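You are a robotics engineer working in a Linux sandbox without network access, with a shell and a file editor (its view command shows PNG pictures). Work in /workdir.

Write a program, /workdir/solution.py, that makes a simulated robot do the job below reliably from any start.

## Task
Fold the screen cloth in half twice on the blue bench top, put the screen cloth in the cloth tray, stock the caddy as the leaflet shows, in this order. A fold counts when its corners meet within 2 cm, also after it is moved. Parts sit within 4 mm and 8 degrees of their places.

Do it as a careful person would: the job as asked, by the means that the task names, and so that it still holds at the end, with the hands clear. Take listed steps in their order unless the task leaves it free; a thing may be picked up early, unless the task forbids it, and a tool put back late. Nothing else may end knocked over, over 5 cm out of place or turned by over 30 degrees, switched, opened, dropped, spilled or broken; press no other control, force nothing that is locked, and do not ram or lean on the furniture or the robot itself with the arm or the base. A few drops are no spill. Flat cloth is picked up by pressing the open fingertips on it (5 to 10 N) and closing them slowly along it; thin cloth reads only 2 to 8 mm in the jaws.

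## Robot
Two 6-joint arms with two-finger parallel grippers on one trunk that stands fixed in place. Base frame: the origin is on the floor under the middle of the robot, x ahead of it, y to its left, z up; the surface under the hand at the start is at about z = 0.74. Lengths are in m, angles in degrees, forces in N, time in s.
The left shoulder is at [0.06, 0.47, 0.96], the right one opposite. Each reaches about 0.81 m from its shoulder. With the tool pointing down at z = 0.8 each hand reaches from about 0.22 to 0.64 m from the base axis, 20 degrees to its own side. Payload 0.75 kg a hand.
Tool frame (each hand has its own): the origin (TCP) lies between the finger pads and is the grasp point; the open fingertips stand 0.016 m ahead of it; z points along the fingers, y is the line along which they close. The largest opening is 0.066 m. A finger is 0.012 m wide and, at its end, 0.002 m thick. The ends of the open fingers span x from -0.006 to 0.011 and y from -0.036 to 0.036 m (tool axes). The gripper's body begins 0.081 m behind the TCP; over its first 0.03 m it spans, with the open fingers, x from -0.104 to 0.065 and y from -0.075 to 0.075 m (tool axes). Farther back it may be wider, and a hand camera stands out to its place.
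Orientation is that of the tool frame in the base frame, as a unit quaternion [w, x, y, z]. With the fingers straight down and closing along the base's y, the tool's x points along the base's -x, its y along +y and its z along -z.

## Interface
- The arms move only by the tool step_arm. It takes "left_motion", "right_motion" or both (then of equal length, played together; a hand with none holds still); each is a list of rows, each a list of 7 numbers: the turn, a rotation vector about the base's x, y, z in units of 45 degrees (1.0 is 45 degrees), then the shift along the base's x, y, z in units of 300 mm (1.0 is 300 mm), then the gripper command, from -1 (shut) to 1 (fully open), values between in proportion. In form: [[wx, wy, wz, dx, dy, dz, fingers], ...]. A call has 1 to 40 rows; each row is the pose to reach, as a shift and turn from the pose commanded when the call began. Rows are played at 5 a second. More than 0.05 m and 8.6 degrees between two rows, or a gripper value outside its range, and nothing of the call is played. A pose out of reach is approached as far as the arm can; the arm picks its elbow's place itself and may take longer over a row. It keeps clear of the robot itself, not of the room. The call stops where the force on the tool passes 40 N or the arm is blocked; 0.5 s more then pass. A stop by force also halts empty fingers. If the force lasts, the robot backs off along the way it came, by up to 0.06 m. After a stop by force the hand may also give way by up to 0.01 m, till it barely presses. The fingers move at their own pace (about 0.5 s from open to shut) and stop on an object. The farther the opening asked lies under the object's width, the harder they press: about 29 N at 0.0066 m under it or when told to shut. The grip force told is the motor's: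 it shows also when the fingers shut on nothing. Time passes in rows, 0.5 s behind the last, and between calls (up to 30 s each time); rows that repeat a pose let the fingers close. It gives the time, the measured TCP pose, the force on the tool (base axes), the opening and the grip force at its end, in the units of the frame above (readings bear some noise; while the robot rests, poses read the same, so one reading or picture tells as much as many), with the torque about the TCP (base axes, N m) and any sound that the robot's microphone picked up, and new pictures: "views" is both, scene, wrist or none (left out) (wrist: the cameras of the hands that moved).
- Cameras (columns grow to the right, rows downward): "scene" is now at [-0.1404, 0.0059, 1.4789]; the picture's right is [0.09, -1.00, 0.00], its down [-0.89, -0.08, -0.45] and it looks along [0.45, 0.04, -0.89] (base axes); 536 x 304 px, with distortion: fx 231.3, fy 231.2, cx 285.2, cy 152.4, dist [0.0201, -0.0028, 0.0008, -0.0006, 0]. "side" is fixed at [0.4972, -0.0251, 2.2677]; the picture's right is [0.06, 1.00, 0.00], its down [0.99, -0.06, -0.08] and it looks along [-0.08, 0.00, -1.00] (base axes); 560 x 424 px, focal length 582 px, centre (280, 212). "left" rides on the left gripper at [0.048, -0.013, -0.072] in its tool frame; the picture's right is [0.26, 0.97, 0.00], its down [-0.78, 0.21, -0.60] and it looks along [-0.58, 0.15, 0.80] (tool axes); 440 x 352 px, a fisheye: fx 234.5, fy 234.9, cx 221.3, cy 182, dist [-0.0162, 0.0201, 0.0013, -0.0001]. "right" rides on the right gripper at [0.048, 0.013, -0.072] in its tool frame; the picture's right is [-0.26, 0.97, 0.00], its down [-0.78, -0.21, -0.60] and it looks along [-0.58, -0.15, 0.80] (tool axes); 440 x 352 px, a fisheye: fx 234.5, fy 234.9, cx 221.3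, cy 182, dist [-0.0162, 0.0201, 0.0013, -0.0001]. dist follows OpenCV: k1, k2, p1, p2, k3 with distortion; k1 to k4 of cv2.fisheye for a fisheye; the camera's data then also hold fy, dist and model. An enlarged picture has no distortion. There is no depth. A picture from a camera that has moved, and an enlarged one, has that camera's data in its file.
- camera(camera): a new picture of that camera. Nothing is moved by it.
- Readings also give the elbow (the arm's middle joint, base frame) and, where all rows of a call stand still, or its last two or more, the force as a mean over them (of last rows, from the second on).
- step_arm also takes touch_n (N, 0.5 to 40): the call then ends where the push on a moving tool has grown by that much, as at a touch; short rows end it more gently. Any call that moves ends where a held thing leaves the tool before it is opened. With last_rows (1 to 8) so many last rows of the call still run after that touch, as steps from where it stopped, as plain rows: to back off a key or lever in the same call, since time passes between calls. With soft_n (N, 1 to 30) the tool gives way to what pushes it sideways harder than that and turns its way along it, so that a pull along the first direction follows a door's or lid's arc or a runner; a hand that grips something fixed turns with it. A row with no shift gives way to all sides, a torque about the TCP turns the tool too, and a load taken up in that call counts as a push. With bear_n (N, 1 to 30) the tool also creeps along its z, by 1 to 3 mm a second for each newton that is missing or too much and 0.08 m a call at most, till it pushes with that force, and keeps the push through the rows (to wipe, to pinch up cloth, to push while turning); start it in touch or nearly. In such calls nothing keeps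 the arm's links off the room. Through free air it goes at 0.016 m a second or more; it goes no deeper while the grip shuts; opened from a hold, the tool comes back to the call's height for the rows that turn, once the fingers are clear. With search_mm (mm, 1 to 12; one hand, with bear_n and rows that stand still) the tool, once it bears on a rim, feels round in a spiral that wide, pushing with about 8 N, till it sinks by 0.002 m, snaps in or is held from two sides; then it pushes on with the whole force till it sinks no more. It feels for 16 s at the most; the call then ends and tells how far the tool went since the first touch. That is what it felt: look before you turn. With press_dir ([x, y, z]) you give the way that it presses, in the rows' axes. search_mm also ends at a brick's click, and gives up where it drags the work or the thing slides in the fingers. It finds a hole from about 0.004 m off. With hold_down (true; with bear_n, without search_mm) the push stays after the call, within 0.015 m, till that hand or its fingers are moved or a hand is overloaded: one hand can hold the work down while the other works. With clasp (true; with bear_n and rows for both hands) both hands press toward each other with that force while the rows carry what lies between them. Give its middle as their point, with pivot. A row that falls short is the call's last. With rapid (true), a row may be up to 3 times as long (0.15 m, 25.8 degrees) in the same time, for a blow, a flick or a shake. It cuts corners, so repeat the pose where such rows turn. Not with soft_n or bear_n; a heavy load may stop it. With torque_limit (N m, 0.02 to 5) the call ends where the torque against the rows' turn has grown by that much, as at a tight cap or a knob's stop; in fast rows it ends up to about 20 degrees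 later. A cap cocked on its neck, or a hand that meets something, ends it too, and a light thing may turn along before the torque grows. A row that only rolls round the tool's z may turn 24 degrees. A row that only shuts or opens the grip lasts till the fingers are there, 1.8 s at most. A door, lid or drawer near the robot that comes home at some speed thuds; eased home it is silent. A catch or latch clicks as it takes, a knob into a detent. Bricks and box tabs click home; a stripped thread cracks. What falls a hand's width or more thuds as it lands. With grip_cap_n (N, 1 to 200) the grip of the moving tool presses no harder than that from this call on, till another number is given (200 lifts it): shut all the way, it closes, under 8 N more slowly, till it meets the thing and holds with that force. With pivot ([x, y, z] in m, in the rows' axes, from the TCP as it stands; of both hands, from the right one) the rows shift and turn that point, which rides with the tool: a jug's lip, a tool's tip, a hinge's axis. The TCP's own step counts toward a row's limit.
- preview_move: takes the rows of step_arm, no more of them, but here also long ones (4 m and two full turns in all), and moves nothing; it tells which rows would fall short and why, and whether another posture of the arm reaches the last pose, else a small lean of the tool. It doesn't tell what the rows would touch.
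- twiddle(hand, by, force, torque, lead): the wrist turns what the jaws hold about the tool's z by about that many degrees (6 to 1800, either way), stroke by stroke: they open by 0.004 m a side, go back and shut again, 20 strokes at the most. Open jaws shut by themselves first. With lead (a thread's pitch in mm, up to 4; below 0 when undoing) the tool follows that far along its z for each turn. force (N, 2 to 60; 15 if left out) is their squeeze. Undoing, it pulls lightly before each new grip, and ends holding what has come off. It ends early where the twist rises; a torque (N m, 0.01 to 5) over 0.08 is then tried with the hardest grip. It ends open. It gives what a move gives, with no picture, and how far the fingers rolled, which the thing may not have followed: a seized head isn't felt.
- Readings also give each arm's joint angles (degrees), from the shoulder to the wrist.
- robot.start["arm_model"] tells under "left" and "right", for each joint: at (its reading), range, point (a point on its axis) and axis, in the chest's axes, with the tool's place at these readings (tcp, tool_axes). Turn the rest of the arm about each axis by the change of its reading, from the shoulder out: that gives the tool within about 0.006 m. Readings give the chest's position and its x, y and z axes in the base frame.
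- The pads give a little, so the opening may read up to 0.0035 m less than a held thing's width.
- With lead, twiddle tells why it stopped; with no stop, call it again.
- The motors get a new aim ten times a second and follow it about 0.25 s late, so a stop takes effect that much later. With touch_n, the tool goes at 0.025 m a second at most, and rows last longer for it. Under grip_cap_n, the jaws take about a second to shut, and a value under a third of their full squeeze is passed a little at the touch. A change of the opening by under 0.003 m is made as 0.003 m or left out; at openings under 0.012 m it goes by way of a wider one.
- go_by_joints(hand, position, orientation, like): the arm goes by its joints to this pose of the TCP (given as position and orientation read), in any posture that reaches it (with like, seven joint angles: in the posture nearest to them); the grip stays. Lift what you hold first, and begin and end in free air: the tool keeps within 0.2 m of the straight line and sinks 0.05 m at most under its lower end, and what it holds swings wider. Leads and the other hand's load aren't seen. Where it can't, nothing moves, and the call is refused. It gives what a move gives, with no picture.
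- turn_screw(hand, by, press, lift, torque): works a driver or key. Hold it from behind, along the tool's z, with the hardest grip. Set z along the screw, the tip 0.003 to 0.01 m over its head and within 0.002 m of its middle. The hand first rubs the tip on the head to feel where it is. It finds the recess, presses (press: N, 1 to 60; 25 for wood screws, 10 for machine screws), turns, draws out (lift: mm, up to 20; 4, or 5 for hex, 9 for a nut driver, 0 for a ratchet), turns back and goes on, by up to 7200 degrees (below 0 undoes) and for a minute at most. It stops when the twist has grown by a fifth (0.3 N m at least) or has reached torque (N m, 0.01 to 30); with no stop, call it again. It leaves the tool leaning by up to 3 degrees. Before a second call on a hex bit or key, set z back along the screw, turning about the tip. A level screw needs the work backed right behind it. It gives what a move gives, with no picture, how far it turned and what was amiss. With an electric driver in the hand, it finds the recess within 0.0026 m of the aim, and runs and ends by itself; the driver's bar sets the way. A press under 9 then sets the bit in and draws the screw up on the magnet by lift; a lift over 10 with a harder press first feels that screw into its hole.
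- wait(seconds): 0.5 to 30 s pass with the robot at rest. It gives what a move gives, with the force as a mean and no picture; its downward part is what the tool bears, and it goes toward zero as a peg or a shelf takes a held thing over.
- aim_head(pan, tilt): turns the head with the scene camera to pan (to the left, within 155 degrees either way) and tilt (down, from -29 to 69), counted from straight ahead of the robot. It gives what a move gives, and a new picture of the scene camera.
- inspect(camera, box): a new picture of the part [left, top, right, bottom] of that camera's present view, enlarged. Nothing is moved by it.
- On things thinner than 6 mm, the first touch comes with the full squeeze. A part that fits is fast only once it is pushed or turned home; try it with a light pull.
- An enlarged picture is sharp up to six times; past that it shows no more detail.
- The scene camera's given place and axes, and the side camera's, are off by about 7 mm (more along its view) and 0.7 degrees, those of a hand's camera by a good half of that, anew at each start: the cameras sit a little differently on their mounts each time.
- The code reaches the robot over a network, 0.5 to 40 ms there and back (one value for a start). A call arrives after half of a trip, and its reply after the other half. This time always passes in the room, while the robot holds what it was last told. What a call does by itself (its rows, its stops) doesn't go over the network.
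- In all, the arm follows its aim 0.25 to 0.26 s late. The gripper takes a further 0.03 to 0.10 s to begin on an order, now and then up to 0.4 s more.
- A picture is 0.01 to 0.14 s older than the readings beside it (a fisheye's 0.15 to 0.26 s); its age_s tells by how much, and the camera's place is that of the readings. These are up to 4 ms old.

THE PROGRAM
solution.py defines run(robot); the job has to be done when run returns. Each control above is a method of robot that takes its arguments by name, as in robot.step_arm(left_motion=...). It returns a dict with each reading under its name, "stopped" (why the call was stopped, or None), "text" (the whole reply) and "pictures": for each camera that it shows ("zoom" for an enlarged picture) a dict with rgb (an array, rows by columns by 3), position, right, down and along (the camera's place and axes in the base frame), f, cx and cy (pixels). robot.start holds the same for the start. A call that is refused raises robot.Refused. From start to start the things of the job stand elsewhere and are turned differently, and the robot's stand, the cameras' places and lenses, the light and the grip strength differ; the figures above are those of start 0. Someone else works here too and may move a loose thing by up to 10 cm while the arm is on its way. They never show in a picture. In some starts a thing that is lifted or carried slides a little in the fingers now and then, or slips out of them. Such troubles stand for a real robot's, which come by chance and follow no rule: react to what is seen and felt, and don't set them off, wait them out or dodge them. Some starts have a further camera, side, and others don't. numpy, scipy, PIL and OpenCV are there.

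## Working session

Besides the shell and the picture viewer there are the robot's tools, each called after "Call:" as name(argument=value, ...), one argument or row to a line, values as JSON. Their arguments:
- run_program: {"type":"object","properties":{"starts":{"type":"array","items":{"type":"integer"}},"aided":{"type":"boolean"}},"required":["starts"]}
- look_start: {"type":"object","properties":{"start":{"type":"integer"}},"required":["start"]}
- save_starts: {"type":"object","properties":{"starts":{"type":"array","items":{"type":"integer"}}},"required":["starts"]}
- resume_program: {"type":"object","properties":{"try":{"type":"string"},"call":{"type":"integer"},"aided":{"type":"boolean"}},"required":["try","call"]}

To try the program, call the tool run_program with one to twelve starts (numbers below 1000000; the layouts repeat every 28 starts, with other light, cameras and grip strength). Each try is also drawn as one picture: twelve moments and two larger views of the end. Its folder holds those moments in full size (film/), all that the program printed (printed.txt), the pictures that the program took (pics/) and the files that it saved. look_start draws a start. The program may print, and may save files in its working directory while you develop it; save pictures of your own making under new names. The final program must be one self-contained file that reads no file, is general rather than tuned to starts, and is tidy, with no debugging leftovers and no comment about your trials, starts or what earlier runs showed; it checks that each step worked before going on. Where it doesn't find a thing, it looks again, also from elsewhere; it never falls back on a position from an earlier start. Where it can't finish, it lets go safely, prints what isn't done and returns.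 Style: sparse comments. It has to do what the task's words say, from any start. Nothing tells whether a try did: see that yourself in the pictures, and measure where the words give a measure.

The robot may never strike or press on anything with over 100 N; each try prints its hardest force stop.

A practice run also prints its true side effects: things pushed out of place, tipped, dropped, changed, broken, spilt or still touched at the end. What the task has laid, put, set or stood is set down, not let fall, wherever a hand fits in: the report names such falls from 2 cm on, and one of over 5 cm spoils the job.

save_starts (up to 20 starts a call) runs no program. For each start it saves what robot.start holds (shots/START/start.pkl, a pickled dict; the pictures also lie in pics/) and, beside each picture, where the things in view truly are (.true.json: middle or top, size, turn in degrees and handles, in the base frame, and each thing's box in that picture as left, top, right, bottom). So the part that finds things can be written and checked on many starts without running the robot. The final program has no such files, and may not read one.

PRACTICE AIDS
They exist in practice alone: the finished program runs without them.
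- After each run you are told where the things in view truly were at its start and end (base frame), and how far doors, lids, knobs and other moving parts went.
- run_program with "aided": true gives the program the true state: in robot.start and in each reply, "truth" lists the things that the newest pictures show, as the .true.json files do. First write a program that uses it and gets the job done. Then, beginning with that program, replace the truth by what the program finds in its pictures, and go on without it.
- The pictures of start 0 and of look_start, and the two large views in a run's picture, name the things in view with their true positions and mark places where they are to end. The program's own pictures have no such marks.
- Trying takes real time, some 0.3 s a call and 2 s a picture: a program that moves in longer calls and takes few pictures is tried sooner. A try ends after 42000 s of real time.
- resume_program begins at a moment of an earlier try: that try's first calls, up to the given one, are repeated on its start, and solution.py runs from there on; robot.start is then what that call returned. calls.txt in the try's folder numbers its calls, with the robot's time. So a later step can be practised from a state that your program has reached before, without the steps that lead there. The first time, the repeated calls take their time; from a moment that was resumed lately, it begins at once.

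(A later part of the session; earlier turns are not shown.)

View /workdir/v/m.png

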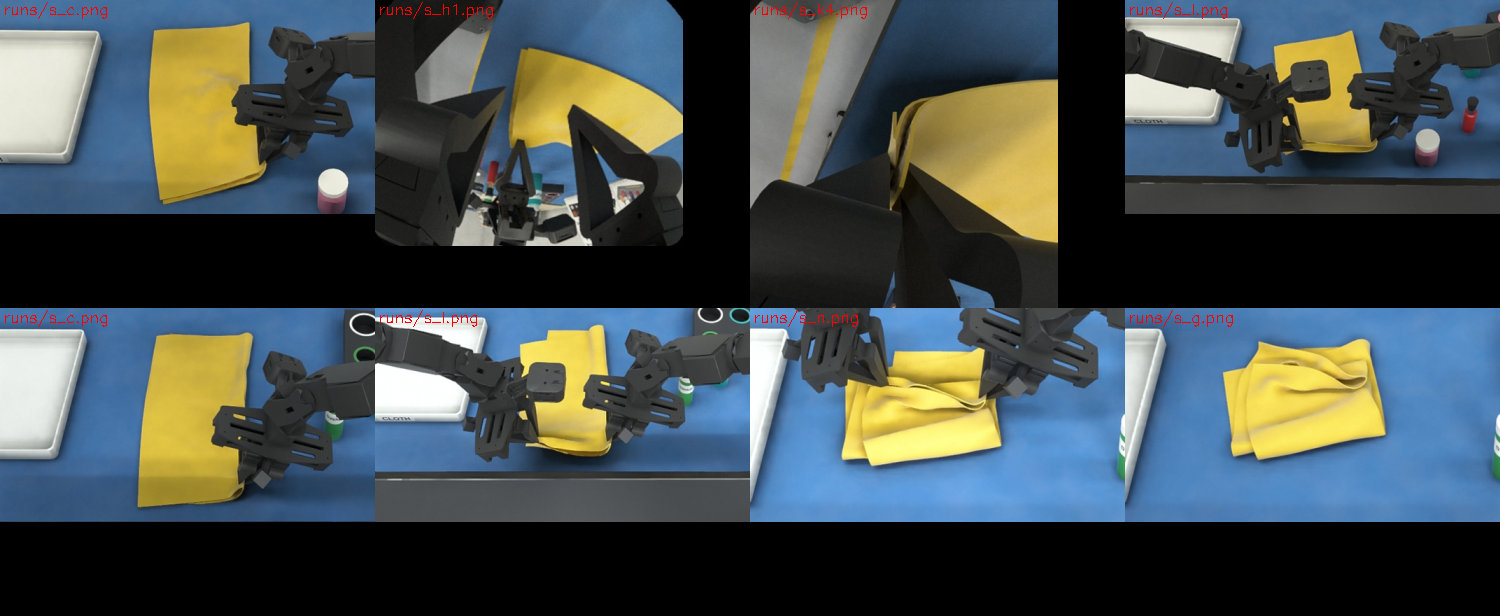

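```bash
cd /workdir; cat src/a_base.py src/b_rig.py
```

```text
"""Fold the screen cloth twice, lay it in its tray and stock the cleaning caddy."""
import cv2
import numpy as np
from scipy.ndimage import gaussian_filter1d
from scipy.optimize import least_squares
from scipy.spatial import cKDTree
from scipy.spatial.transform import Rotation

HANDS = ("left", "right")
BENCH = 0.74
CLOTH_Z = BENCH + 0.001
CLOTH_SIDE = 0.30
TIP = 0.016
PAD_X = 0.003
FULL_GAP = 0.066
FRICTION = 4.5
STIFFNESS = 1300
UP = np.array([0.0, 0.0, 1.0])


class Failed(Exception):
    pass


def norm(v):
    return np.linalg.norm(v, axis=-1)


def unit(v):
    v = np.asarray(v, float)
    return v / (norm(v)[..., None] + 1e-12)


def left_of(v):
    return np.stack([-v[..., 1], v[..., 0]], -1)


def cross2(a, b):
    return a[..., 0] * b[..., 1] - a[..., 1] * b[..., 0]


def bearing(v):
    return np.degrees(np.arctan2(v[..., 1], v[..., 0]))


def toward(degrees):
    return np.stack([np.cos(np.radians(degrees)), np.sin(np.radians(degrees))], -1)


def wrap(degrees):
    return (degrees + 180) % 360 - 180


def at(xy, z):
    xy = np.asarray(xy, float)[..., :2]
    return np.concatenate([xy, np.broadcast_to(z, xy.shape[:-1])[..., None]], -1)


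def turn(v):
    return cv2.Rodrigues(np.asarray(v, float))[0]


def turn_of(R):
    return Rotation.from_matrix(R).as_rotvec()


def axes(pose):
    """A pose is x, y, z, heading of the tool's -x, tilt of the fingers toward it, roll."""
    h, t, r = np.radians(pose[3:6])
    return turn([0, 0, h]) @ turn([0, -t, 0]) @ turn([r, 0, 0]) @ np.diag([-1.0, 1.0, -1.0])


def pose_of(p, R):
    h, t, r = Rotation.from_matrix(R @ np.diag([-1.0, 1.0, -1.0])).as_euler("ZYX", degrees=True)
    return np.array([*p, h, -t, r])


def raised(pose, by):
    return np.asarray(pose, float) + [0, 0, by, 0, 0, 0]


def rigid_fit(a, b):
    """Angle in degrees and shift that lay the plane points a on b."""
    a0, b0 = a - a.mean(0), b - b.mean(0)
    angle = np.degrees(np.arctan2(cross2(a0, b0).sum(), (a0 * b0).sum()))
    return angle, b.mean(0) - spun(a.mean(0), angle)


def spun(xy, degrees):
    c, s = toward(degrees)
    return np.asarray(xy) @ np.array([[c, s], [-s, c]])


class View:
    """A picture with its lens; p and R are the camera's calibrated place and axes."""

    def __init__(self, picture, owner):
        self.owner = owner
        self.rgb = np.asarray(picture["rgb"], np.float32)
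        self.f = np.array([picture["f"], picture.get("fy", picture["f"])])
        self.centre = np.array([picture["cx"], picture["cy"]])
        self.lens, self.dist = picture.get("model"), picture.get("dist")
        R = Rotation.from_matrix(np.array([picture[k] for k in ("right", "down", "along")]).T).as_matrix()
        self.given = self.p, self.R = np.array(picture["position"], float), R
        self.size = np.array(self.rgb.shape[1::-1])

    def bend(self, d):
        x, y, z = d[..., 0], d[..., 1], d[..., 2]
        if self.lens == "fisheye":
            r = np.hypot(x, y) + 1e-12
            t = np.arctan2(r, z)
            return d[..., :2] * (t * np.polyval([*self.dist[::-1], 1], t * t) / r)[..., None]
        z = np.maximum(z, 1e-3)
        a, b = x / z, y / z
        if self.dist is None:
            return np.stack([a, b], -1)
        k1, k2, p1, p2, k3 = self.dist
        r2 = np.minimum(a * a + b * b, 4)
        m = 1 + r2 * (k1 + r2 * (k2 + r2 * k3))
        return np.stack([a * m + 2 * p1 * a * b + p2 * (r2 + 2 * a * a),
                         b * m + 2 * p2 * a * b + p1 * (r2 + 2 * b * b)], -1)

    def pixel(self, points):
        return self.centre + self.f * self.bend((np.asarray(points) - self.p) @ self.R)

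    def rays(self, pixels):
        want = (np.asarray(pixels, float) - self.centre) / self.f
        guess = want.copy()
        for _ in range(8):
            if self.lens == "fisheye":
                t = norm(guess)[..., None] + 1e-12
                d = np.concatenate([guess / t * np.sin(t), np.cos(t)], -1)
            else:
                d = at(guess, 1.0)
            guess += want - self.bend(d)
        return unit(d)

    def ground(self, pixels, z):
        return meet_level(self.p, self.R, self.rays(pixels), z)

    def shows(self, pixels, margin=2):
        return ((pixels >= margin) & (pixels < self.size - 1 - margin)).all(-1)


def meet_level(p, R, rays, z):
    d = rays @ R.T
    return p[:2] + d[..., :2] * ((z - p[2]) / np.minimum(d[..., 2], -1e-3))[..., None]


def sample(image, pixels, outside=0.0):
    flat = np.asarray(pixels, np.float32).reshape(-1, 2)
    n = len(flat)
    grid = np.concatenate([flat, np.zeros((1024 - n % 1024, 2), np.float32)]).reshape(-1, 1024, 2)
    out = cv2.remap(image, grid, None, cv2.INTER_LINEAR, borderValue=(outside,) * 4)
    return out.reshape((-1,) + image.shape[2:])[:n].reshape(pixels.shape[:-1] + image.shape[2:])


def blur(image, sigma):
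    return cv2.GaussianBlur(np.asarray(image, np.float32), (0, 0), sigma)


def disc(radius):
    return cv2.getStructuringElement(cv2.MORPH_ELLIPSE, (2 * radius + 1,) * 2)


def grown(mask, radius):
    change = cv2.dilate if radius > 0 else cv2.erode
    return change(mask.astype(np.uint8), disc(abs(radius))) > 0


class Arm:
    JOINTS = [0, 1, 3, 4, 5, 6]
    PLAY = np.radians([0.15, 0.85, 0.4, 0.12, 0.28, 0.1])
    REACH = 0.592

    def __init__(self, start, hand):
        model, chest = start["arm_model"][hand], np.array(start["chest position"])
        self.home = np.radians(model["at"])[self.JOINTS]
        self.range = np.radians(model["range"])[self.JOINTS]
        self.points = np.array(model["point"])[self.JOINTS] + chest
        self.dirs = unit(np.array(model["axis"])[self.JOINTS])
        self.tcp = np.array(model["tcp"]) + chest
        self.tool = Rotation.from_matrix(np.array(model["tool_axes"]).T).as_matrix()
        self.shoulder = self.points[1]
        self.hand_length = norm(self.tcp - self.points[4])
        self.slack = np.zeros(6)
        self.order = float(np.clip(start[hand + "_finger_gap"], 0, FULL_GAP))

    def chain(self, q):
        R, t, points, dirs = np.eye(3), np.zeros(3), [], []
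        for point, axis, angle in zip(self.points, self.dirs, q - self.home):
            points.append(R @ point + t)
            dirs.append(R @ axis)
            Q = turn(dirs[-1] * angle)
            R, t = Q @ R, Q @ (t - points[-1]) + points[-1]
        return R @ self.tcp + t, R @ self.tool, np.array(points), np.array(dirs)

    def forward(self, q):
        return self.chain(q)[:2]

    def inverse(self, p, R, q, reach=REACH + 0.012):
        wrist = p - R[:, 2] * self.hand_length - self.shoulder
        p = p - unit(wrist) * max(0.0, norm(wrist) - reach)
        for _ in range(40):
            here, now, points, dirs = self.chain(q)
            miss = np.r_[p - here, turn_of(R @ now.T)]
            if np.abs(miss).max() < 2e-5:
                break
            J = np.c_[np.cross(dirs, here - points), dirs].T
            step = np.linalg.solve(J.T @ J + 1e-6 * np.eye(6), J.T @ miss)
            q = q + step / max(1.0, np.abs(step).max() / 0.3)
        return q

    def stretch(self, pose):
        return norm(pose[:3] - axes(pose)[:, 2] * self.hand_length - self.shoulder)

    def outward(self, xy):
        return bearing(np.asarray(xy)[..., :2] - self.shoulder[:2])

    def unwound(self, pose):
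        """The same pose, its heading counted the way that the wrist can roll to it."""
        pose = np.array(pose, float)
        out = self.outward(pose)
        pose[3] = out + wrap(pose[3] - out)
        return pose


class Calibration:
    """Errors of the scene camera, the joints and the hand cameras, fitted to all that was seen."""
    SPAN = {"scene": slice(0, 6), "left": slice(6, 21), "right": slice(21, 36)}
    HAND_SPREAD = np.r_[[0.005] * 3, np.radians([0.4] * 3 + [1.5, 1, 1, 3, 3, 2]), [0.008] * 3]
    SPREAD = np.r_[[0.009] * 3, np.radians([0.7] * 3), HAND_SPREAD, HAND_SPREAD]

    def __init__(self, arms):
        self.arms, self.x, self.terms = arms, np.zeros(36), []

    def joint_error(self, hand, x=None):
        x = (self.x if x is None else x)[self.SPAN[hand]]
        arm = self.arms[hand]
        return x[6:12], x[12:] + arm.tcp - arm.forward(arm.home + x[6:12])[0]

    def carried(self, hand, q, p, R, x=None):
        """Where something truly is that the readings at joints q put at p, R."""
        offset, shift = self.joint_error(hand, x)
        (a, A), (b, B) = self.arms[hand].forward(q), self.arms[hand].forward(q + offset)
        return B @ A.T @ (p - a) + b + shift, B @ A.T @ R

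    def mounted(self, view, x):
        (p, R), error = view.given, x[self.SPAN[view.owner]]
        return p + R @ error[:3], R @ turn(error[3:6])

    def camera(self, view, x):
        p, R = self.mounted(view, x)
        return (p, R) if view.owner == "scene" else self.carried(view.owner, view.q, p, R, x)

    def place(self, view):
        view.p, view.R = self.camera(view, self.x)
        if view.owner != "scene":
            view.tool = self.carried(view.owner, view.q, *view.read_tool)
        return view

    def add_tips(self, view, tips, pixels):
        p, R = view.read_tool
        points, rays = p + tips @ R.T, view.rays(pixels)

        def miss(x):
            c, C = self.mounted(view, x)
            return np.cross(unit((points - c) @ C), rays)[:, :2].ravel() / 0.004
        self.terms.append(((view.owner,), miss))

    def add_shared(self, view, pixels, scene, scene_pixels, z, spread, across=None):
        """Points on a level that both views show; with across, only that direction is known."""
        rays, scene_rays = view.rays(pixels), scene.rays(scene_pixels)

        def miss(x):
            d = meet_level(*self.camera(view, x), rays, z) - meet_level(*self.camera(scene, x), scene_rays, z)
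            return (d.ravel() if across is None else (d * across).sum(1)) / spread
        self.terms.append(((view.owner, "scene"), miss))

    def add_pattern(self, view, pixels, pattern, z, spread):
        rays = view.rays(pixels)

        def miss(x):
            seen = meet_level(*self.camera(view, x), rays, z)
            angle, shift = rigid_fit(pattern, seen)
            return (spun(pattern, angle) + shift - seen).ravel() / spread
        self.terms.append(((view.owner,), miss))

    def add_touch(self, hand, q, tip, z):
        self.terms.append(((hand,), lambda x: (self.carried(hand, q, tip, np.eye(3), x)[0][2:] - z) / 0.0015))

    def solve(self, rounds=4):
        for _ in range(rounds):
            H, g = np.eye(36), self.x / self.SPREAD
            for owners, miss in self.terms:
                r = miss(self.x)
                J = np.zeros((len(r), 36))
                for i in np.concatenate([np.arange(36)[self.SPAN[o]] for o in owners]):
                    x = self.x.copy()
                    x[i] += 1e-3 * self.SPREAD[i]
                    J[:, i] = (miss(x) - r) / 1e-3
                w = 1 / (1 + (r / 1.5) ** 2)
                H, g = H + J.T @ (J * w[:, None]), g + J.T @ (r * w)
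            self.x = self.x - np.linalg.solve(H, g) * self.SPREAD


class Rig:
    """The robot in calibrated poses, with the play of its joints taken up."""

    def __init__(self, robot):
        self.robot, self.reading = robot, dict(robot.start)
        self.arms = {hand: Arm(robot.start, hand) for hand in HANDS}
        self.calibration = Calibration(self.arms)
        self.whole = View(robot.start["pictures"]["scene"], "scene")

    def note(self, reply):
        self.reading.update(reply)
        return reply

    def read_tool(self, hand):
        w, x, y, z = self.reading[hand + "_orientation"]
        return np.array(self.reading[hand + "_position"]), Rotation.from_quat([x, y, z, w]).as_matrix()

    def joints(self, hand):
        rough = np.radians(self.reading[hand + "_joint angles"])[Arm.JOINTS]
        return self.arms[hand].inverse(*self.read_tool(hand), rough)

    def pose(self, hand):
        true = self.calibration.carried(hand, self.joints(hand), *self.read_tool(hand))
        return self.arms[hand].unwound(pose_of(*true))

    def gap(self, hand):
        return self.reading[hand + "_finger_gap"]

    def aim_head(self, pan, tilt):
        self.whole = View(self.note(self.robot.aim_head(pan=pan, tilt=tilt))["pictures"]["scene"], "scene")

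    def scene(self):
        self.whole = View(self.robot.camera(camera="scene")["pictures"]["scene"], "scene")
        return self.calibration.place(self.whole)

    def zoom(self, points):
        """An enlarged scene picture that holds these points."""
        pixels = self.calibration.place(self.whole).pixel(np.reshape(points, (-1, 3)))
        size = self.whole.size
        half = size / 2 * np.clip(((np.ptp(pixels, axis=0) + 6) / size).max(), 1 / 6, 1)
        middle = np.clip((pixels.min(0) + pixels.max(0)) / 2, half, size - half)
        box = [int(v) for v in np.r_[middle - half, middle + half]]
        return self.calibration.place(View(self.robot.inspect(camera="scene", box=box)["pictures"]["zoom"], "scene"))

    def wrist(self, hand, box=None):
        if box is None:
            view = View(self.robot.camera(camera=hand)["pictures"][hand], hand)
        else:
            view = View(self.robot.inspect(camera=hand, box=[int(v) for v in box])["pictures"]["zoom"], hand)
        view.q, view.read_tool, view.gap = self.joints(hand), self.read_tool(hand), self.gap(hand)
        return self.calibration.place(view)

    def move(self, paths, gaps=None, pace=0.03, rest=1, **options):
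        """Leads each hand through its poses, all in step; False if the way was cut short."""
        paths = {h: np.array([self.pose(h)] + [self.arms[h].unwound(p) for p in np.reshape(path, (-1, 6))])
                 for h, path in paths.items()}
        length = np.max([np.maximum(norm(np.diff(p[:, :3], axis=0)) / pace, norm(np.diff(p[:, 3:], axis=0)) / 5.5)
                         for p in paths.values()], axis=0)
        marks = np.concatenate([k + np.linspace(0, 1, int(n) + 2)[1:] for k, n in enumerate(length)])
        marks = np.r_[marks, [marks[-1]] * rest]
        for hand, gap in (gaps or {}).items():
            self.arms[hand].order = gap
        for part in np.array_split(marks, (len(marks) + 39) // 40):
            motions, aims = {}, {}
            for hand, path in paths.items():
                poses = np.array([np.interp(part, np.arange(len(path)), column) for column in path.T]).T
                motions[hand + "_motion"], aims[hand] = self.rows(hand, poses)
            reply = self.note(self.robot.step_arm(**motions, **options))
            for hand, aim in aims.items():
                self.arms[hand].slack = np.clip(aim - self.joints(hand), -Arm.PLAY, Arm.PLAY)
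            if reply["stopped"]:
                return False
        return True

    def rows(self, hand, poses):
        arm, q, rows = self.arms[hand], self.joints(hand), []
        offset, shift = self.calibration.joint_error(hand)
        slack = arm.slack
        p0, R0 = arm.forward(q + slack)
        step = np.zeros(6)
        for pose in poses:
            q_next = arm.inverse(pose[:3] - shift, axes(pose), q + offset, Arm.REACH + 0.003) - offset
            slack, q = np.clip(slack + 8 * (q_next - q), -Arm.PLAY, Arm.PLAY), q_next
            p, R = arm.forward(q + slack)
            want = np.r_[turn_of(R @ R0.T), p - p0]
            change = np.r_[turn_of(turn(want[:3]) @ turn(step[:3]).T), want[3:] - step[3:]]
            change /= max(1.0, norm(change[:3]) / np.radians(8.4), norm(change[3:]) / 0.049)
            step = np.r_[turn_of(turn(change[:3]) @ turn(step[:3])), step[3:] + change[3:]]
            rows.append([*(step[:3] / (np.pi / 4)).tolist(), *(step[3:] / 0.3).tolist(), self.jaws(arm.order)])
        return rows, q + slack

    @staticmethod
    def jaws(gap):
        return float(np.clip(2 * gap / FULL_GAP - 1, -1, 1))

    def arrive(self, goals, gaps=None, drop=0.035, out=0.016):
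        """Comes down to the poses aslant, so that no joint turns back and the last step is followed exactly."""
        away = {}
        for hand, goal in goals.items():
            way = toward(self.arms[hand].outward(goal))
            away[hand] = np.r_[out * (0.4 * left_of(way) - way), drop, 0, 0, 0]
        if not (self.move({hand: goal + away[hand] for hand, goal in goals.items()}, gaps)
                and self.move({hand: goal + 0.4 * away[hand] for hand, goal in goals.items()}, pace=0.012)):
            return False
        return self.push({hand: self.steps_to(hand, goal, 2) for hand, goal in goals.items()})

    def steps_to(self, hand, goal, count):
        pose = self.pose(hand)
        step = np.r_[np.degrees(turn_of(axes(goal) @ axes(pose).T)), goal[:3] - pose[:3]]
        return [[*(step * min(1, k / count)), self.arms[hand].order] for k in range(1, count + 2)]

    def push(self, steps, **options):
        """Plain rows of turn (degrees), shift and opening, which keep whatever the hand bears on."""
        motions, aims = {}, {}
        for hand, rows in steps.items():
            arm, q, rows = self.arms[hand], self.joints(hand), np.reshape(rows, (-1, 7))
            motions[hand + "_motion"] = [[*(r[:3] / 45).tolist(), *(r[3:6] / 0.3).tolist(), self.jaws(r[6])] for r in rows]
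            p, R = arm.forward(q + arm.slack)
            aims[hand] = arm.inverse(p + rows[-1, 3:6], turn(np.radians(rows[-1, :3])) @ R, q + arm.slack)
            arm.order = rows[-1, 6]
        stopped = self.note(self.robot.step_arm(**motions, **options))["stopped"]
        for hand, aim in aims.items():
            self.arms[hand].slack = (aim - self.joints(hand)) * ("force" not in (stopped or ""))
        return not stopped

    def press(self, goals, force=6.0):
        """Lowers the hands till they bear on what lies under them; True if all do."""
        falling = dict(goals)
        for _ in range(14):
            before, steps = {h: self.pose(h) for h in falling}, {}
            for hand, goal in falling.items():
                missing = FRICTION + force - self.reading[hand + "_force"][2]
                step = np.clip(before[hand][2] - goal[2], 0, 0.012) + np.clip(missing / STIFFNESS, 0.001, 0.003)
                level = np.degrees(turn_of(axes(goal) @ axes(before[hand]).T)) * [0.5, 0.5, 0]
                steps[hand] = [*np.clip(level, -0.5, 0.5), 0, 0, -step, self.arms[hand].order]
            if not self.push(steps):
                return False
            for hand, row in steps.items():
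                stalled = before[hand][2] - self.pose(hand)[2] < -0.6 * row[5]
                if stalled and self.reading[hand + "_force"][2] > FRICTION + force - 1:
                    del falling[hand]
            if not falling:
                return True
        return False

    def grip(self, gaps, rows=1, rest=0, **options):
        motions = {}
        for hand, gap in gaps.items():
            steps = np.r_[np.linspace(self.arms[hand].order, gap, rows + 1)[1:], [gap] * rest]
            motions[hand + "_motion"] = [[0.0] * 6 + [self.jaws(g)] for g in steps]
            self.arms[hand].order = gap
        return self.note(self.robot.step_arm(**motions, **options))
```

```bash
cd /workdir; cat src/c_see.py src/c_room.py
```

```text
FINGER_RIM = np.array([[0.0108, 0.0068, 0.005], [0.0082, 0.0005, TIP], [-0.0023, 0.0, TIP], [-0.0062, 0.001, 0.005]])


def find_tips(views):
    """The outer corners of the two open fingertips: tool points and their pixels."""
    view = views[-1]
    (p, R), (c, C) = view.read_tool, view.given
    light = blur(np.log(np.max([v.rgb.max(2) for v in views], axis=0) + 20), 0.7)
    shifts = np.stack(np.meshgrid(*[np.arange(-24, 24.1, 0.5)] * 2), -1).reshape(-1, 2)
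    tips, pixels = [], []
    for side in (-1, 1):
        rim = (FINGER_RIM + [0, view.gap / 2, 0]) * [1, side, 1]
        rim_pixels = view.centre + view.f * view.bend((p + rim @ R.T - c) @ C)
        score = 0
        for a, b in zip(rim_pixels[:-1], rim_pixels[1:]):
            out = left_of(unit(b - a)) * -np.sign(cross2(b - a, rim_pixels.mean(0) - a))
            line = np.linspace(a, b, 10)[1:-1] + shifts[:, None]
            score = score + np.minimum(sample(light, line + 1.2 * out) - sample(light, line - 1.2 * out), 0.8).mean(1)
        if score.max() < 0.8:
            return None
        tips.append(rim[1])
        pixels.append(rim_pixels[1] + shifts[score.argmax()])
    return np.array(tips), np.array(pixels)


def yellow(rgb):
    r, g, b = np.moveaxis(rgb, -1, 0)
    return (g - b > 0.2 * g + 12) & (g > 0.64 * r) & (g < 1.08 * r) & (r > 0.42 * np.percentile(r, 97))


def blue(rgb):
    r, g, b = np.moveaxis(rgb, -1, 0)
    return (b - r > 0.3 * b + 6) & (b > 1.1 * g) & (g > 1.1 * r)


def largest(mask):
    count, labels, stats, _ = cv2.connectedComponentsWithStats(mask.astype(np.uint8))
    return labels == 1 + stats[1:, cv2.CC_STAT_AREA].argmax() if count > 1 else np.zeros_like(mask, bool)


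def cloth_rim(view, mask=None):
    """Pixels where the cloth borders on the bench, and their outward directions."""
    rgb = blur(view.rgb, 0.8)
    mask = yellow(rgb) if mask is None else mask
    contours = cv2.findContours(mask.astype(np.uint8), cv2.RETR_EXTERNAL, cv2.CHAIN_APPROX_NONE)[0]
    if not contours:
        return np.zeros((0, 2)), np.zeros((0, 2))
    least = max(map(cv2.contourArea, contours)) / 12
    rims = [gaussian_filter1d(c[:, 0].astype(float), 1.5, axis=0, mode="wrap") for c in contours if cv2.contourArea(c) >= least]
    rim = np.vstack(rims)
    out = left_of(unit(np.vstack([np.roll(r, -3, 0) - np.roll(r, 3, 0) for r in rims])))
    steps = np.arange(-4, 4.1, 0.25)
    across = sample(rgb[..., 0] - rgb[..., 2], rim[:, None] + out[:, None] * steps[:, None])
    inner, outer = across[:, :4].mean(1, keepdims=True), across[:, -4:].mean(1, keepdims=True)
    share = np.clip((across - outer) / np.maximum(inner - outer, 1), 0, 1).mean(1)
    good = (sample(blue(rgb).astype(np.float32), rim + 4 * out) > 0.9) & view.shows(rim, 6)
    return (rim + out * (8.25 * share - 4.125)[:, None])[good], out[good]


def rim_on_bench(view, pixels, out):
    points = view.ground(pixels, CLOTH_Z)
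    along = unit(view.ground(pixels + left_of(out), CLOTH_Z) - points)
    normals = left_of(along)
    return points, normals * np.sign((normals * (view.ground(pixels + out, CLOTH_Z) - points)).sum(1))[:, None]


def match_rim(rig, view, scene):
    """Ties a hand camera to the scene camera by the cloth's rim; False if they do not agree."""
    calibration = rig.calibration
    scene_pixels, scene_out = cloth_rim(scene)
    pixels, out = cloth_rim(view)
    if min(len(pixels), len(scene_pixels)) < 60:
        return False
    known, known_normals = rim_on_bench(calibration.place(scene), scene_pixels, scene_out)
    keep = np.linspace(0, len(pixels) - 1, 60).astype(int)
    pixels, out = pixels[keep], out[keep]
    tree = cKDTree(np.c_[known, 0.04 * known_normals])
    before = calibration.x.copy(), list(calibration.terms)
    for reach, spread in ((0.06, 0.02), (0.025, 0.008), (0.012, 0.003)):
        points, normals = rim_on_bench(calibration.place(view), pixels, out)
        distance, nearest = tree.query(np.c_[points, 0.04 * normals])
        good = distance < reach
        if good.sum() < 20:
            calibration.x, calibration.terms = before
            return False
        calibration.terms = list(before[1])
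        calibration.add_shared(view, pixels[good], scene, scene_pixels[nearest[good]], CLOTH_Z, spread,
                               known_normals[nearest[good]])
        calibration.solve(2)
    calibration.place(scene)
    return True


def quad_corners(points, normals):
    """Corners, anticlockwise, of the four-sided rim; None if a side is missing."""
    if len(points) < 40:
        return None
    angle = np.degrees(np.angle(np.exp(4j * np.radians(bearing(normals))).sum())) / 4
    sides = []
    for out in toward(angle + np.array([0, 90, 180, 270])):
        side = points[normals @ out > 0.85]
        if len(side) < 8:
            return None
        sides.append((out, side[np.abs(side @ out - np.median(side @ out)) < 0.02]))
    corners = []
    for pair in zip(sides, sides[1:] + sides[:1]):
        corner = sum(out * np.median(side @ out) for out, side in pair)
        for _ in range(2):
            lines = []
            for out, side in pair:
                if len(side) < 5:
                    return None
                far = norm(side - corner)
                near = side[far < max(0.07, 2.5 * far.min())].astype(np.float32)
                dx, dy, x, y = cv2.fitLine(near if len(near) > 4 else side.astype(np.float32), cv2.DIST_L1, 0, 1e-4, 1e-3)[:, 0]
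                lines.append(([-dy, dx], dx * y - dy * x))
            corner = np.linalg.lstsq(*map(np.array, zip(*lines)), rcond=None)[0]
        corners.append(corner)
    return np.array(corners, float)


def block(low, high, step=0.016):
    sides = [np.linspace(a, b, int(np.ceil((b - a) / step)) + 1) for a, b in zip(low, high)]
    return np.stack(np.meshgrid(*sides), -1).reshape(-1, 3)


FINGER = np.array([[TIP, 0.006, 0.002], [-0.007, 0.013, 0.012], [-0.027, 0.020, 0.022], [-0.037, 0.024, 0.026],
                   [-0.050, 0.030, 0.028], [-0.075, 0.022, 0.028]])
BODY = {hand: np.vstack([block([-0.022, -0.077, -0.074], [0.022, 0.077, -0.074]),
                         block([-0.037, -0.077, -0.094], [0.033, 0.077, -0.094]),
                         block([0.041, y - 0.014, -0.097], [0.069, y + 0.014, -0.069], 0.028),
                         block([-0.115, -0.022, -0.14], [-0.06, 0.022, -0.097], 0.028),
                         *[at(0.037 * toward(np.arange(0, 360, 45)), z) for z in (-0.12, -0.15, -0.18)]])
        for hand, y in zip(HANDS, (-0.016, 0.016))}


def hand_points(hand, gap):
    """Points on the hand's outside, in its tool frame."""
    levels = np.arange(TIP, -0.076, -0.0113)
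    wide, thick = (np.interp(-levels, -FINGER[:, 0], FINGER[:, k]) for k in (1, 2))
    fingers = [np.c_[PAD_X + x * wide, side * (gap / 2 + y * thick), levels]
               for side in (-1, 1) for x, y in ((-1, 0.2), (-1, 1), (0, 1), (1, 1), (1, 0.2))]
    return np.vstack([*fingers, BODY[hand]])


class Solid:
    """An upright box with rounded corners; without sides it is a cylinder."""

    def __init__(self, centre, top, sides=(0, 0), radius=0.0, angle=0.0):
        self.centre, self.top, self.angle = np.array(centre[:2], float), top, angle
        self.half, self.radius = np.array(sides) / 2, radius

    def distance(self, points):
        out = np.abs(spun(points[..., :2] - self.centre, -self.angle)) - self.half
        beside = norm(np.maximum(out, 0)) + np.minimum(out.max(-1), 0) - self.radius
        above = points[..., 2] - self.top
        return np.hypot(np.maximum(beside, 0), np.maximum(above, 0)) + np.minimum(np.maximum(beside, above), 0)


TRUNK = Solid((0, 0), 0.84, (0.36, 1.4))


def clearance(points, solids):
    return min([0.1] + [solid.distance(points).min() for solid in solids])


def swept(hand, poses, gap):
    points = hand_points(hand, gap)
    return np.vstack([points @ axes(pose).T + pose[:3] for pose in poses])
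```

```bash
cd /workdir; cat exp/d_g.py
```

```text
HALF = CLOTH_SIDE / 2
EASY_REACH = 0.582
SPAN = CLOTH_SIDE - 0.036
LAYING = np.array([[0.092, 0.175], [0.087, 0.150], [0.062, 0.125], [-0.010, 0.065], [-0.055, 0.032]])


class Frame:
    """Plane axes of the folded cloth: u along the strip away from the robot, v toward its open edge."""

    def __init__(self, origin, angle):
        self.origin, self.angle = np.array(origin[:2], float), angle
        self.u = toward(angle)
        self.v = left_of(self.u)

    def xy(self, s, t=0.0):
        return self.origin + np.multiply.outer(s, self.u) + np.multiply.outer(t, self.v)

    def local(self, xy):
        return spun(np.asarray(xy)[..., :2] - self.origin, -self.angle)


def tip_of(pose):
    return pose[:3] + axes(pose) @ [PAD_X, 0, TIP]


def incline(pose):
    return np.degrees(np.arccos(-axes(pose)[2, 2]))


def fingers_at(arm, xy, z, heading, tilt=0.0, lean=0.0, level=0.0):
    """The pose with the fingertips at a point, z over the bench; lean tips the wrist leftward.

    For more reach it is tilted by up to level degrees more, then inclined toward the shoulder.
    """
    inward = -toward(arm.outward(xy))
    way = -np.sign(inward @ toward(heading))
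    for more in np.arange(0, 60, 1.5):
        R = axes([0, 0, 0, heading, tilt + way * min(more, level), 0])
        R = turn(at(left_of(inward) * np.radians(max(0, more - level)), 0)) @ turn(at(toward(heading) * -np.radians(lean), 0)) @ R
        tcp = at(xy, BENCH + z + 0.005 * abs(R[2, 0])) - R @ [PAD_X, 0, TIP]
        if norm(tcp - R[:, 2] * arm.hand_length - arm.shoulder) < EASY_REACH:
            break
    return pose_of(tcp, R)


def hanging(rig, frame, t, z, span=SPAN):
    """Both hands at the ends of the cloth's middle line."""
    return {hand: fingers_at(rig.arms[hand], frame.xy(side * span / 2, t), z, frame.angle + 90 + 90 * side,
                             level=45 if z < 0.01 else 18 * (side > 0)) for hand, side in zip(HANDS, (1, -1))}


def closed_corner(rig, frame, s, t, z):
    return fingers_at(rig.arms["right"], frame.xy(s, t), z, frame.angle, lean=-26)


def open_corner(rig, frame, s, t, z, lean=0.0):
    return fingers_at(rig.arms["left"], frame.xy(s, t), z, frame.angle - 90, 22, lean, 18)


def across(rig, frame, s, t, z, lean=0.0):
    return fingers_at(rig.arms["left"], frame.xy(s, t), z, frame.angle - 90, 4, lean, 35)


def apart(poses, gaps):
    left, right = (swept(hand, [poses[hand]], gaps[hand]) for hand in HANDS)
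    return cKDTree(left).query(right)[0].min()


def drawn_back(frame):
    """How far the strip is drawn toward the robot before it is turned over."""
    return np.clip(frame.xy(-0.132, -0.06)[0] - 0.245, 0, 0.09)


def strip_merit(rig, frame, solids, edge, say=False):
    """The least clearance of cloth and hands, less a toll for long reaches."""
    outline = frame.xy(*block([-HALF, -0.08, 0], [HALF, 0.075, 0], 0.02)[:, :2].T)
    room = [clearance(at(outline, CLOTH_Z), solids) + 0.012, outline[:, 0].min() - edge + 0.015]
    if min(room) < 0.005:
        return min(room) - 1
    lays, back = [hanging(rig, frame, t, z) for t, z in LAYING[[1, -1]]], drawn_back(frame)
    toll, most = 4e-5 * lays[-1]["left"][5] ** 2, [lays[-1]["left"][5]]
    for hand, gap, free, poses in (
            ("left", 0.04, 30, [lay["left"] for lay in lays]), ("right", 0.01, 36, [lay["right"] for lay in lays]),
            ("right", 0.02, 36, [closed_corner(rig, frame, s, -0.06, z) for s, z in ((-0.132, 0.014), (0.05 - back, 0.06), (0.1 - back, 0.02))]),
            ("left", 0.044, 26, [open_corner(rig, frame, s, 0.045, 0) for s in (-0.133, 0.12 - back)]),
            ("left", FULL_GAP, 10, [across(rig, frame, 0.12 - back, 0.01, 0)])):
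        room.append(clearance(swept(hand, poses, gap), solids))
        most.append(max(map(incline, poses)))
        toll += max(0, most[-1] - free) ** 2 * 3e-5 + max(0, max(map(rig.arms[hand].stretch, poses)) - EASY_REACH)
    if say:
        return "back %.0f inc " % (1000 * back) + " ".join("%.0f" % m for m in most) + " room " + " ".join("%.0f" % (1000 * r) for r in room)
    return min(*room, 0.02) - toll


def plan_strip(rig, near, solids, edge):
    def merit(place):
        return strip_merit(rig, Frame(place[:2], place[2]), solids, edge)
    places = block([0.4, near[1] - 0.06, 0], [0.49, near[1] + 0.09, 0], 0.03)
    found = [max((place + [0, 0, angle] for place in places), key=merit) for angle in (0, 15)]
    for step in (0.015, 0.008, 0.004):
        changes = block([-1] * 3, [1] * 3, 1) * [step, step, 400 * step]
        found = [max(place + changes, key=merit) for place in found]
    best = max(found, key=merit)
    return Frame(best[:2], best[2]), merit(best)


def between(a, b, share):
    return Frame(a.origin + (b.origin - a.origin) * share, a.angle + (b.angle - a.angle) * share)


def together(rig, stations, gaps=None, **options):
    return rig.move({hand: [station[hand] for station in stations] for hand in stations[0]}, gaps, **options)


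def touch_down(rig, poses, gap, force):
    rig.arrive({hand: raised(pose, 0.009) for hand, pose in poses.items()}, dict.fromkeys(poses, gap))
    return rig.press(poses, force)


def pinch_line(rig, line, length, gap=0.04, force=8, slack=0.01):
    """Pinches the cloth near both ends of a line and lifts it a little; gives the span to carry it by."""
    poses = hanging(rig, line, 0, 0.001, length - 0.036)
    touch_down(rig, poses, gap, force)
    for hand in HANDS:
        for rows in (6, 1, 1):
            if not rig.grip({hand: 0.0}, rows=rows, rest=2, grip_cap_n=20)["stopped"]:
                break
            rig.press({hand: poses[hand]}, force - 3)
    span = norm(tip_of(rig.pose("left")) - tip_of(rig.pose("right"))) - slack
    rig.push({hand: [[0, 0, 0, *line.u * side * slack / 2 * k, z, 0] for k, z in ((0.6, 0.005), (1, 0.012), (1, 0.02))]
              for hand, side in zip(HANDS, (-1, 1))})
    return span


def first_fold(rig, left, right, frame):
    line = Frame((left + right) / 2, bearing(left - right))
    span = pinch_line(rig, line, norm(left - right))
    if min(map(rig.gap, HANDS)) < 0.001:
        together(rig, [hanging(rig, line, 0, 0.006, span)], pace=0.008)
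        rig.grip(dict.fromkeys(HANDS, 0.04), rows=4, grip_cap_n=200)
        together(rig, [hanging(rig, line, 0, 0.06, span)])
        return False
    top = LAYING[0, 1]
    together(rig, [hanging(rig, line, 0, z, span) for z in (0.04, 0.1, top)], pace=0.015)
    over = Frame(frame.xy(0, LAYING[0, 0]), frame.angle)
    together(rig, [hanging(rig, between(line, over, k), 0, top, span) for k in np.linspace(0.125, 1, 8)], pace=0.02, rest=6)
    stations = [hanging(rig, frame, t, z, span) for t, z in LAYING[1:]]
    t, z = LAYING[-1]
    stations[-1]["right"] = closed_corner(rig, frame, -span / 2, t, z)
    together(rig, stations, pace=0.012)
    rig.grip({"left": 0.03}, rows=2, rest=1, grip_cap_n=200)
    rig.move({"left": raised(rig.pose("left"), 0.04), "right": closed_corner(rig, frame, -span / 2 - 0.004, t - 0.006, 0.014)}, pace=0.008)
    rig.move({"left": hanging(rig, frame, 0.12, 0.15, 0.2)["left"]})
    return True


def close_by(rig, way, gap, shift, roll=0.0, lead=0.0, cap=20):
    """Closes the left hand while it moves along way, so that its rear finger pushes the cloth's edge."""
    steps = []
    for part in np.r_[np.linspace(0.1, 1, 10), 1, 1]:
        tip = at(-left_of(way), 0) * roll * part
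        steps.append([*tip, *(at(way * (shift * part + lead * min(1, 3 * part)), 0) + np.cross(np.radians(tip), TIP * UP)), gap * (1 - part)])
    if not rig.push({"left": steps}, grip_cap_n=cap):
        rig.grip({"left": 0.0}, rest=2)


def rim_in(view, frame):
    points, normals = rim_on_bench(view, *cloth_rim(view))
    return frame.local(points), spun(normals, -frame.angle)


def edge_near(rim, place, out, width=0.025):
    """How far the rim that faces the way out lies beyond a place; None if it is not seen."""
    points, normals = rim
    beyond, aside = (points - place) @ out, cross2(points - place, np.array(out))
    good = (normals @ out > 0.75) & (np.abs(aside) < width) & (np.abs(beyond) < 0.05)
    return np.median(beyond[good]) if good.sum() > 5 else None
```

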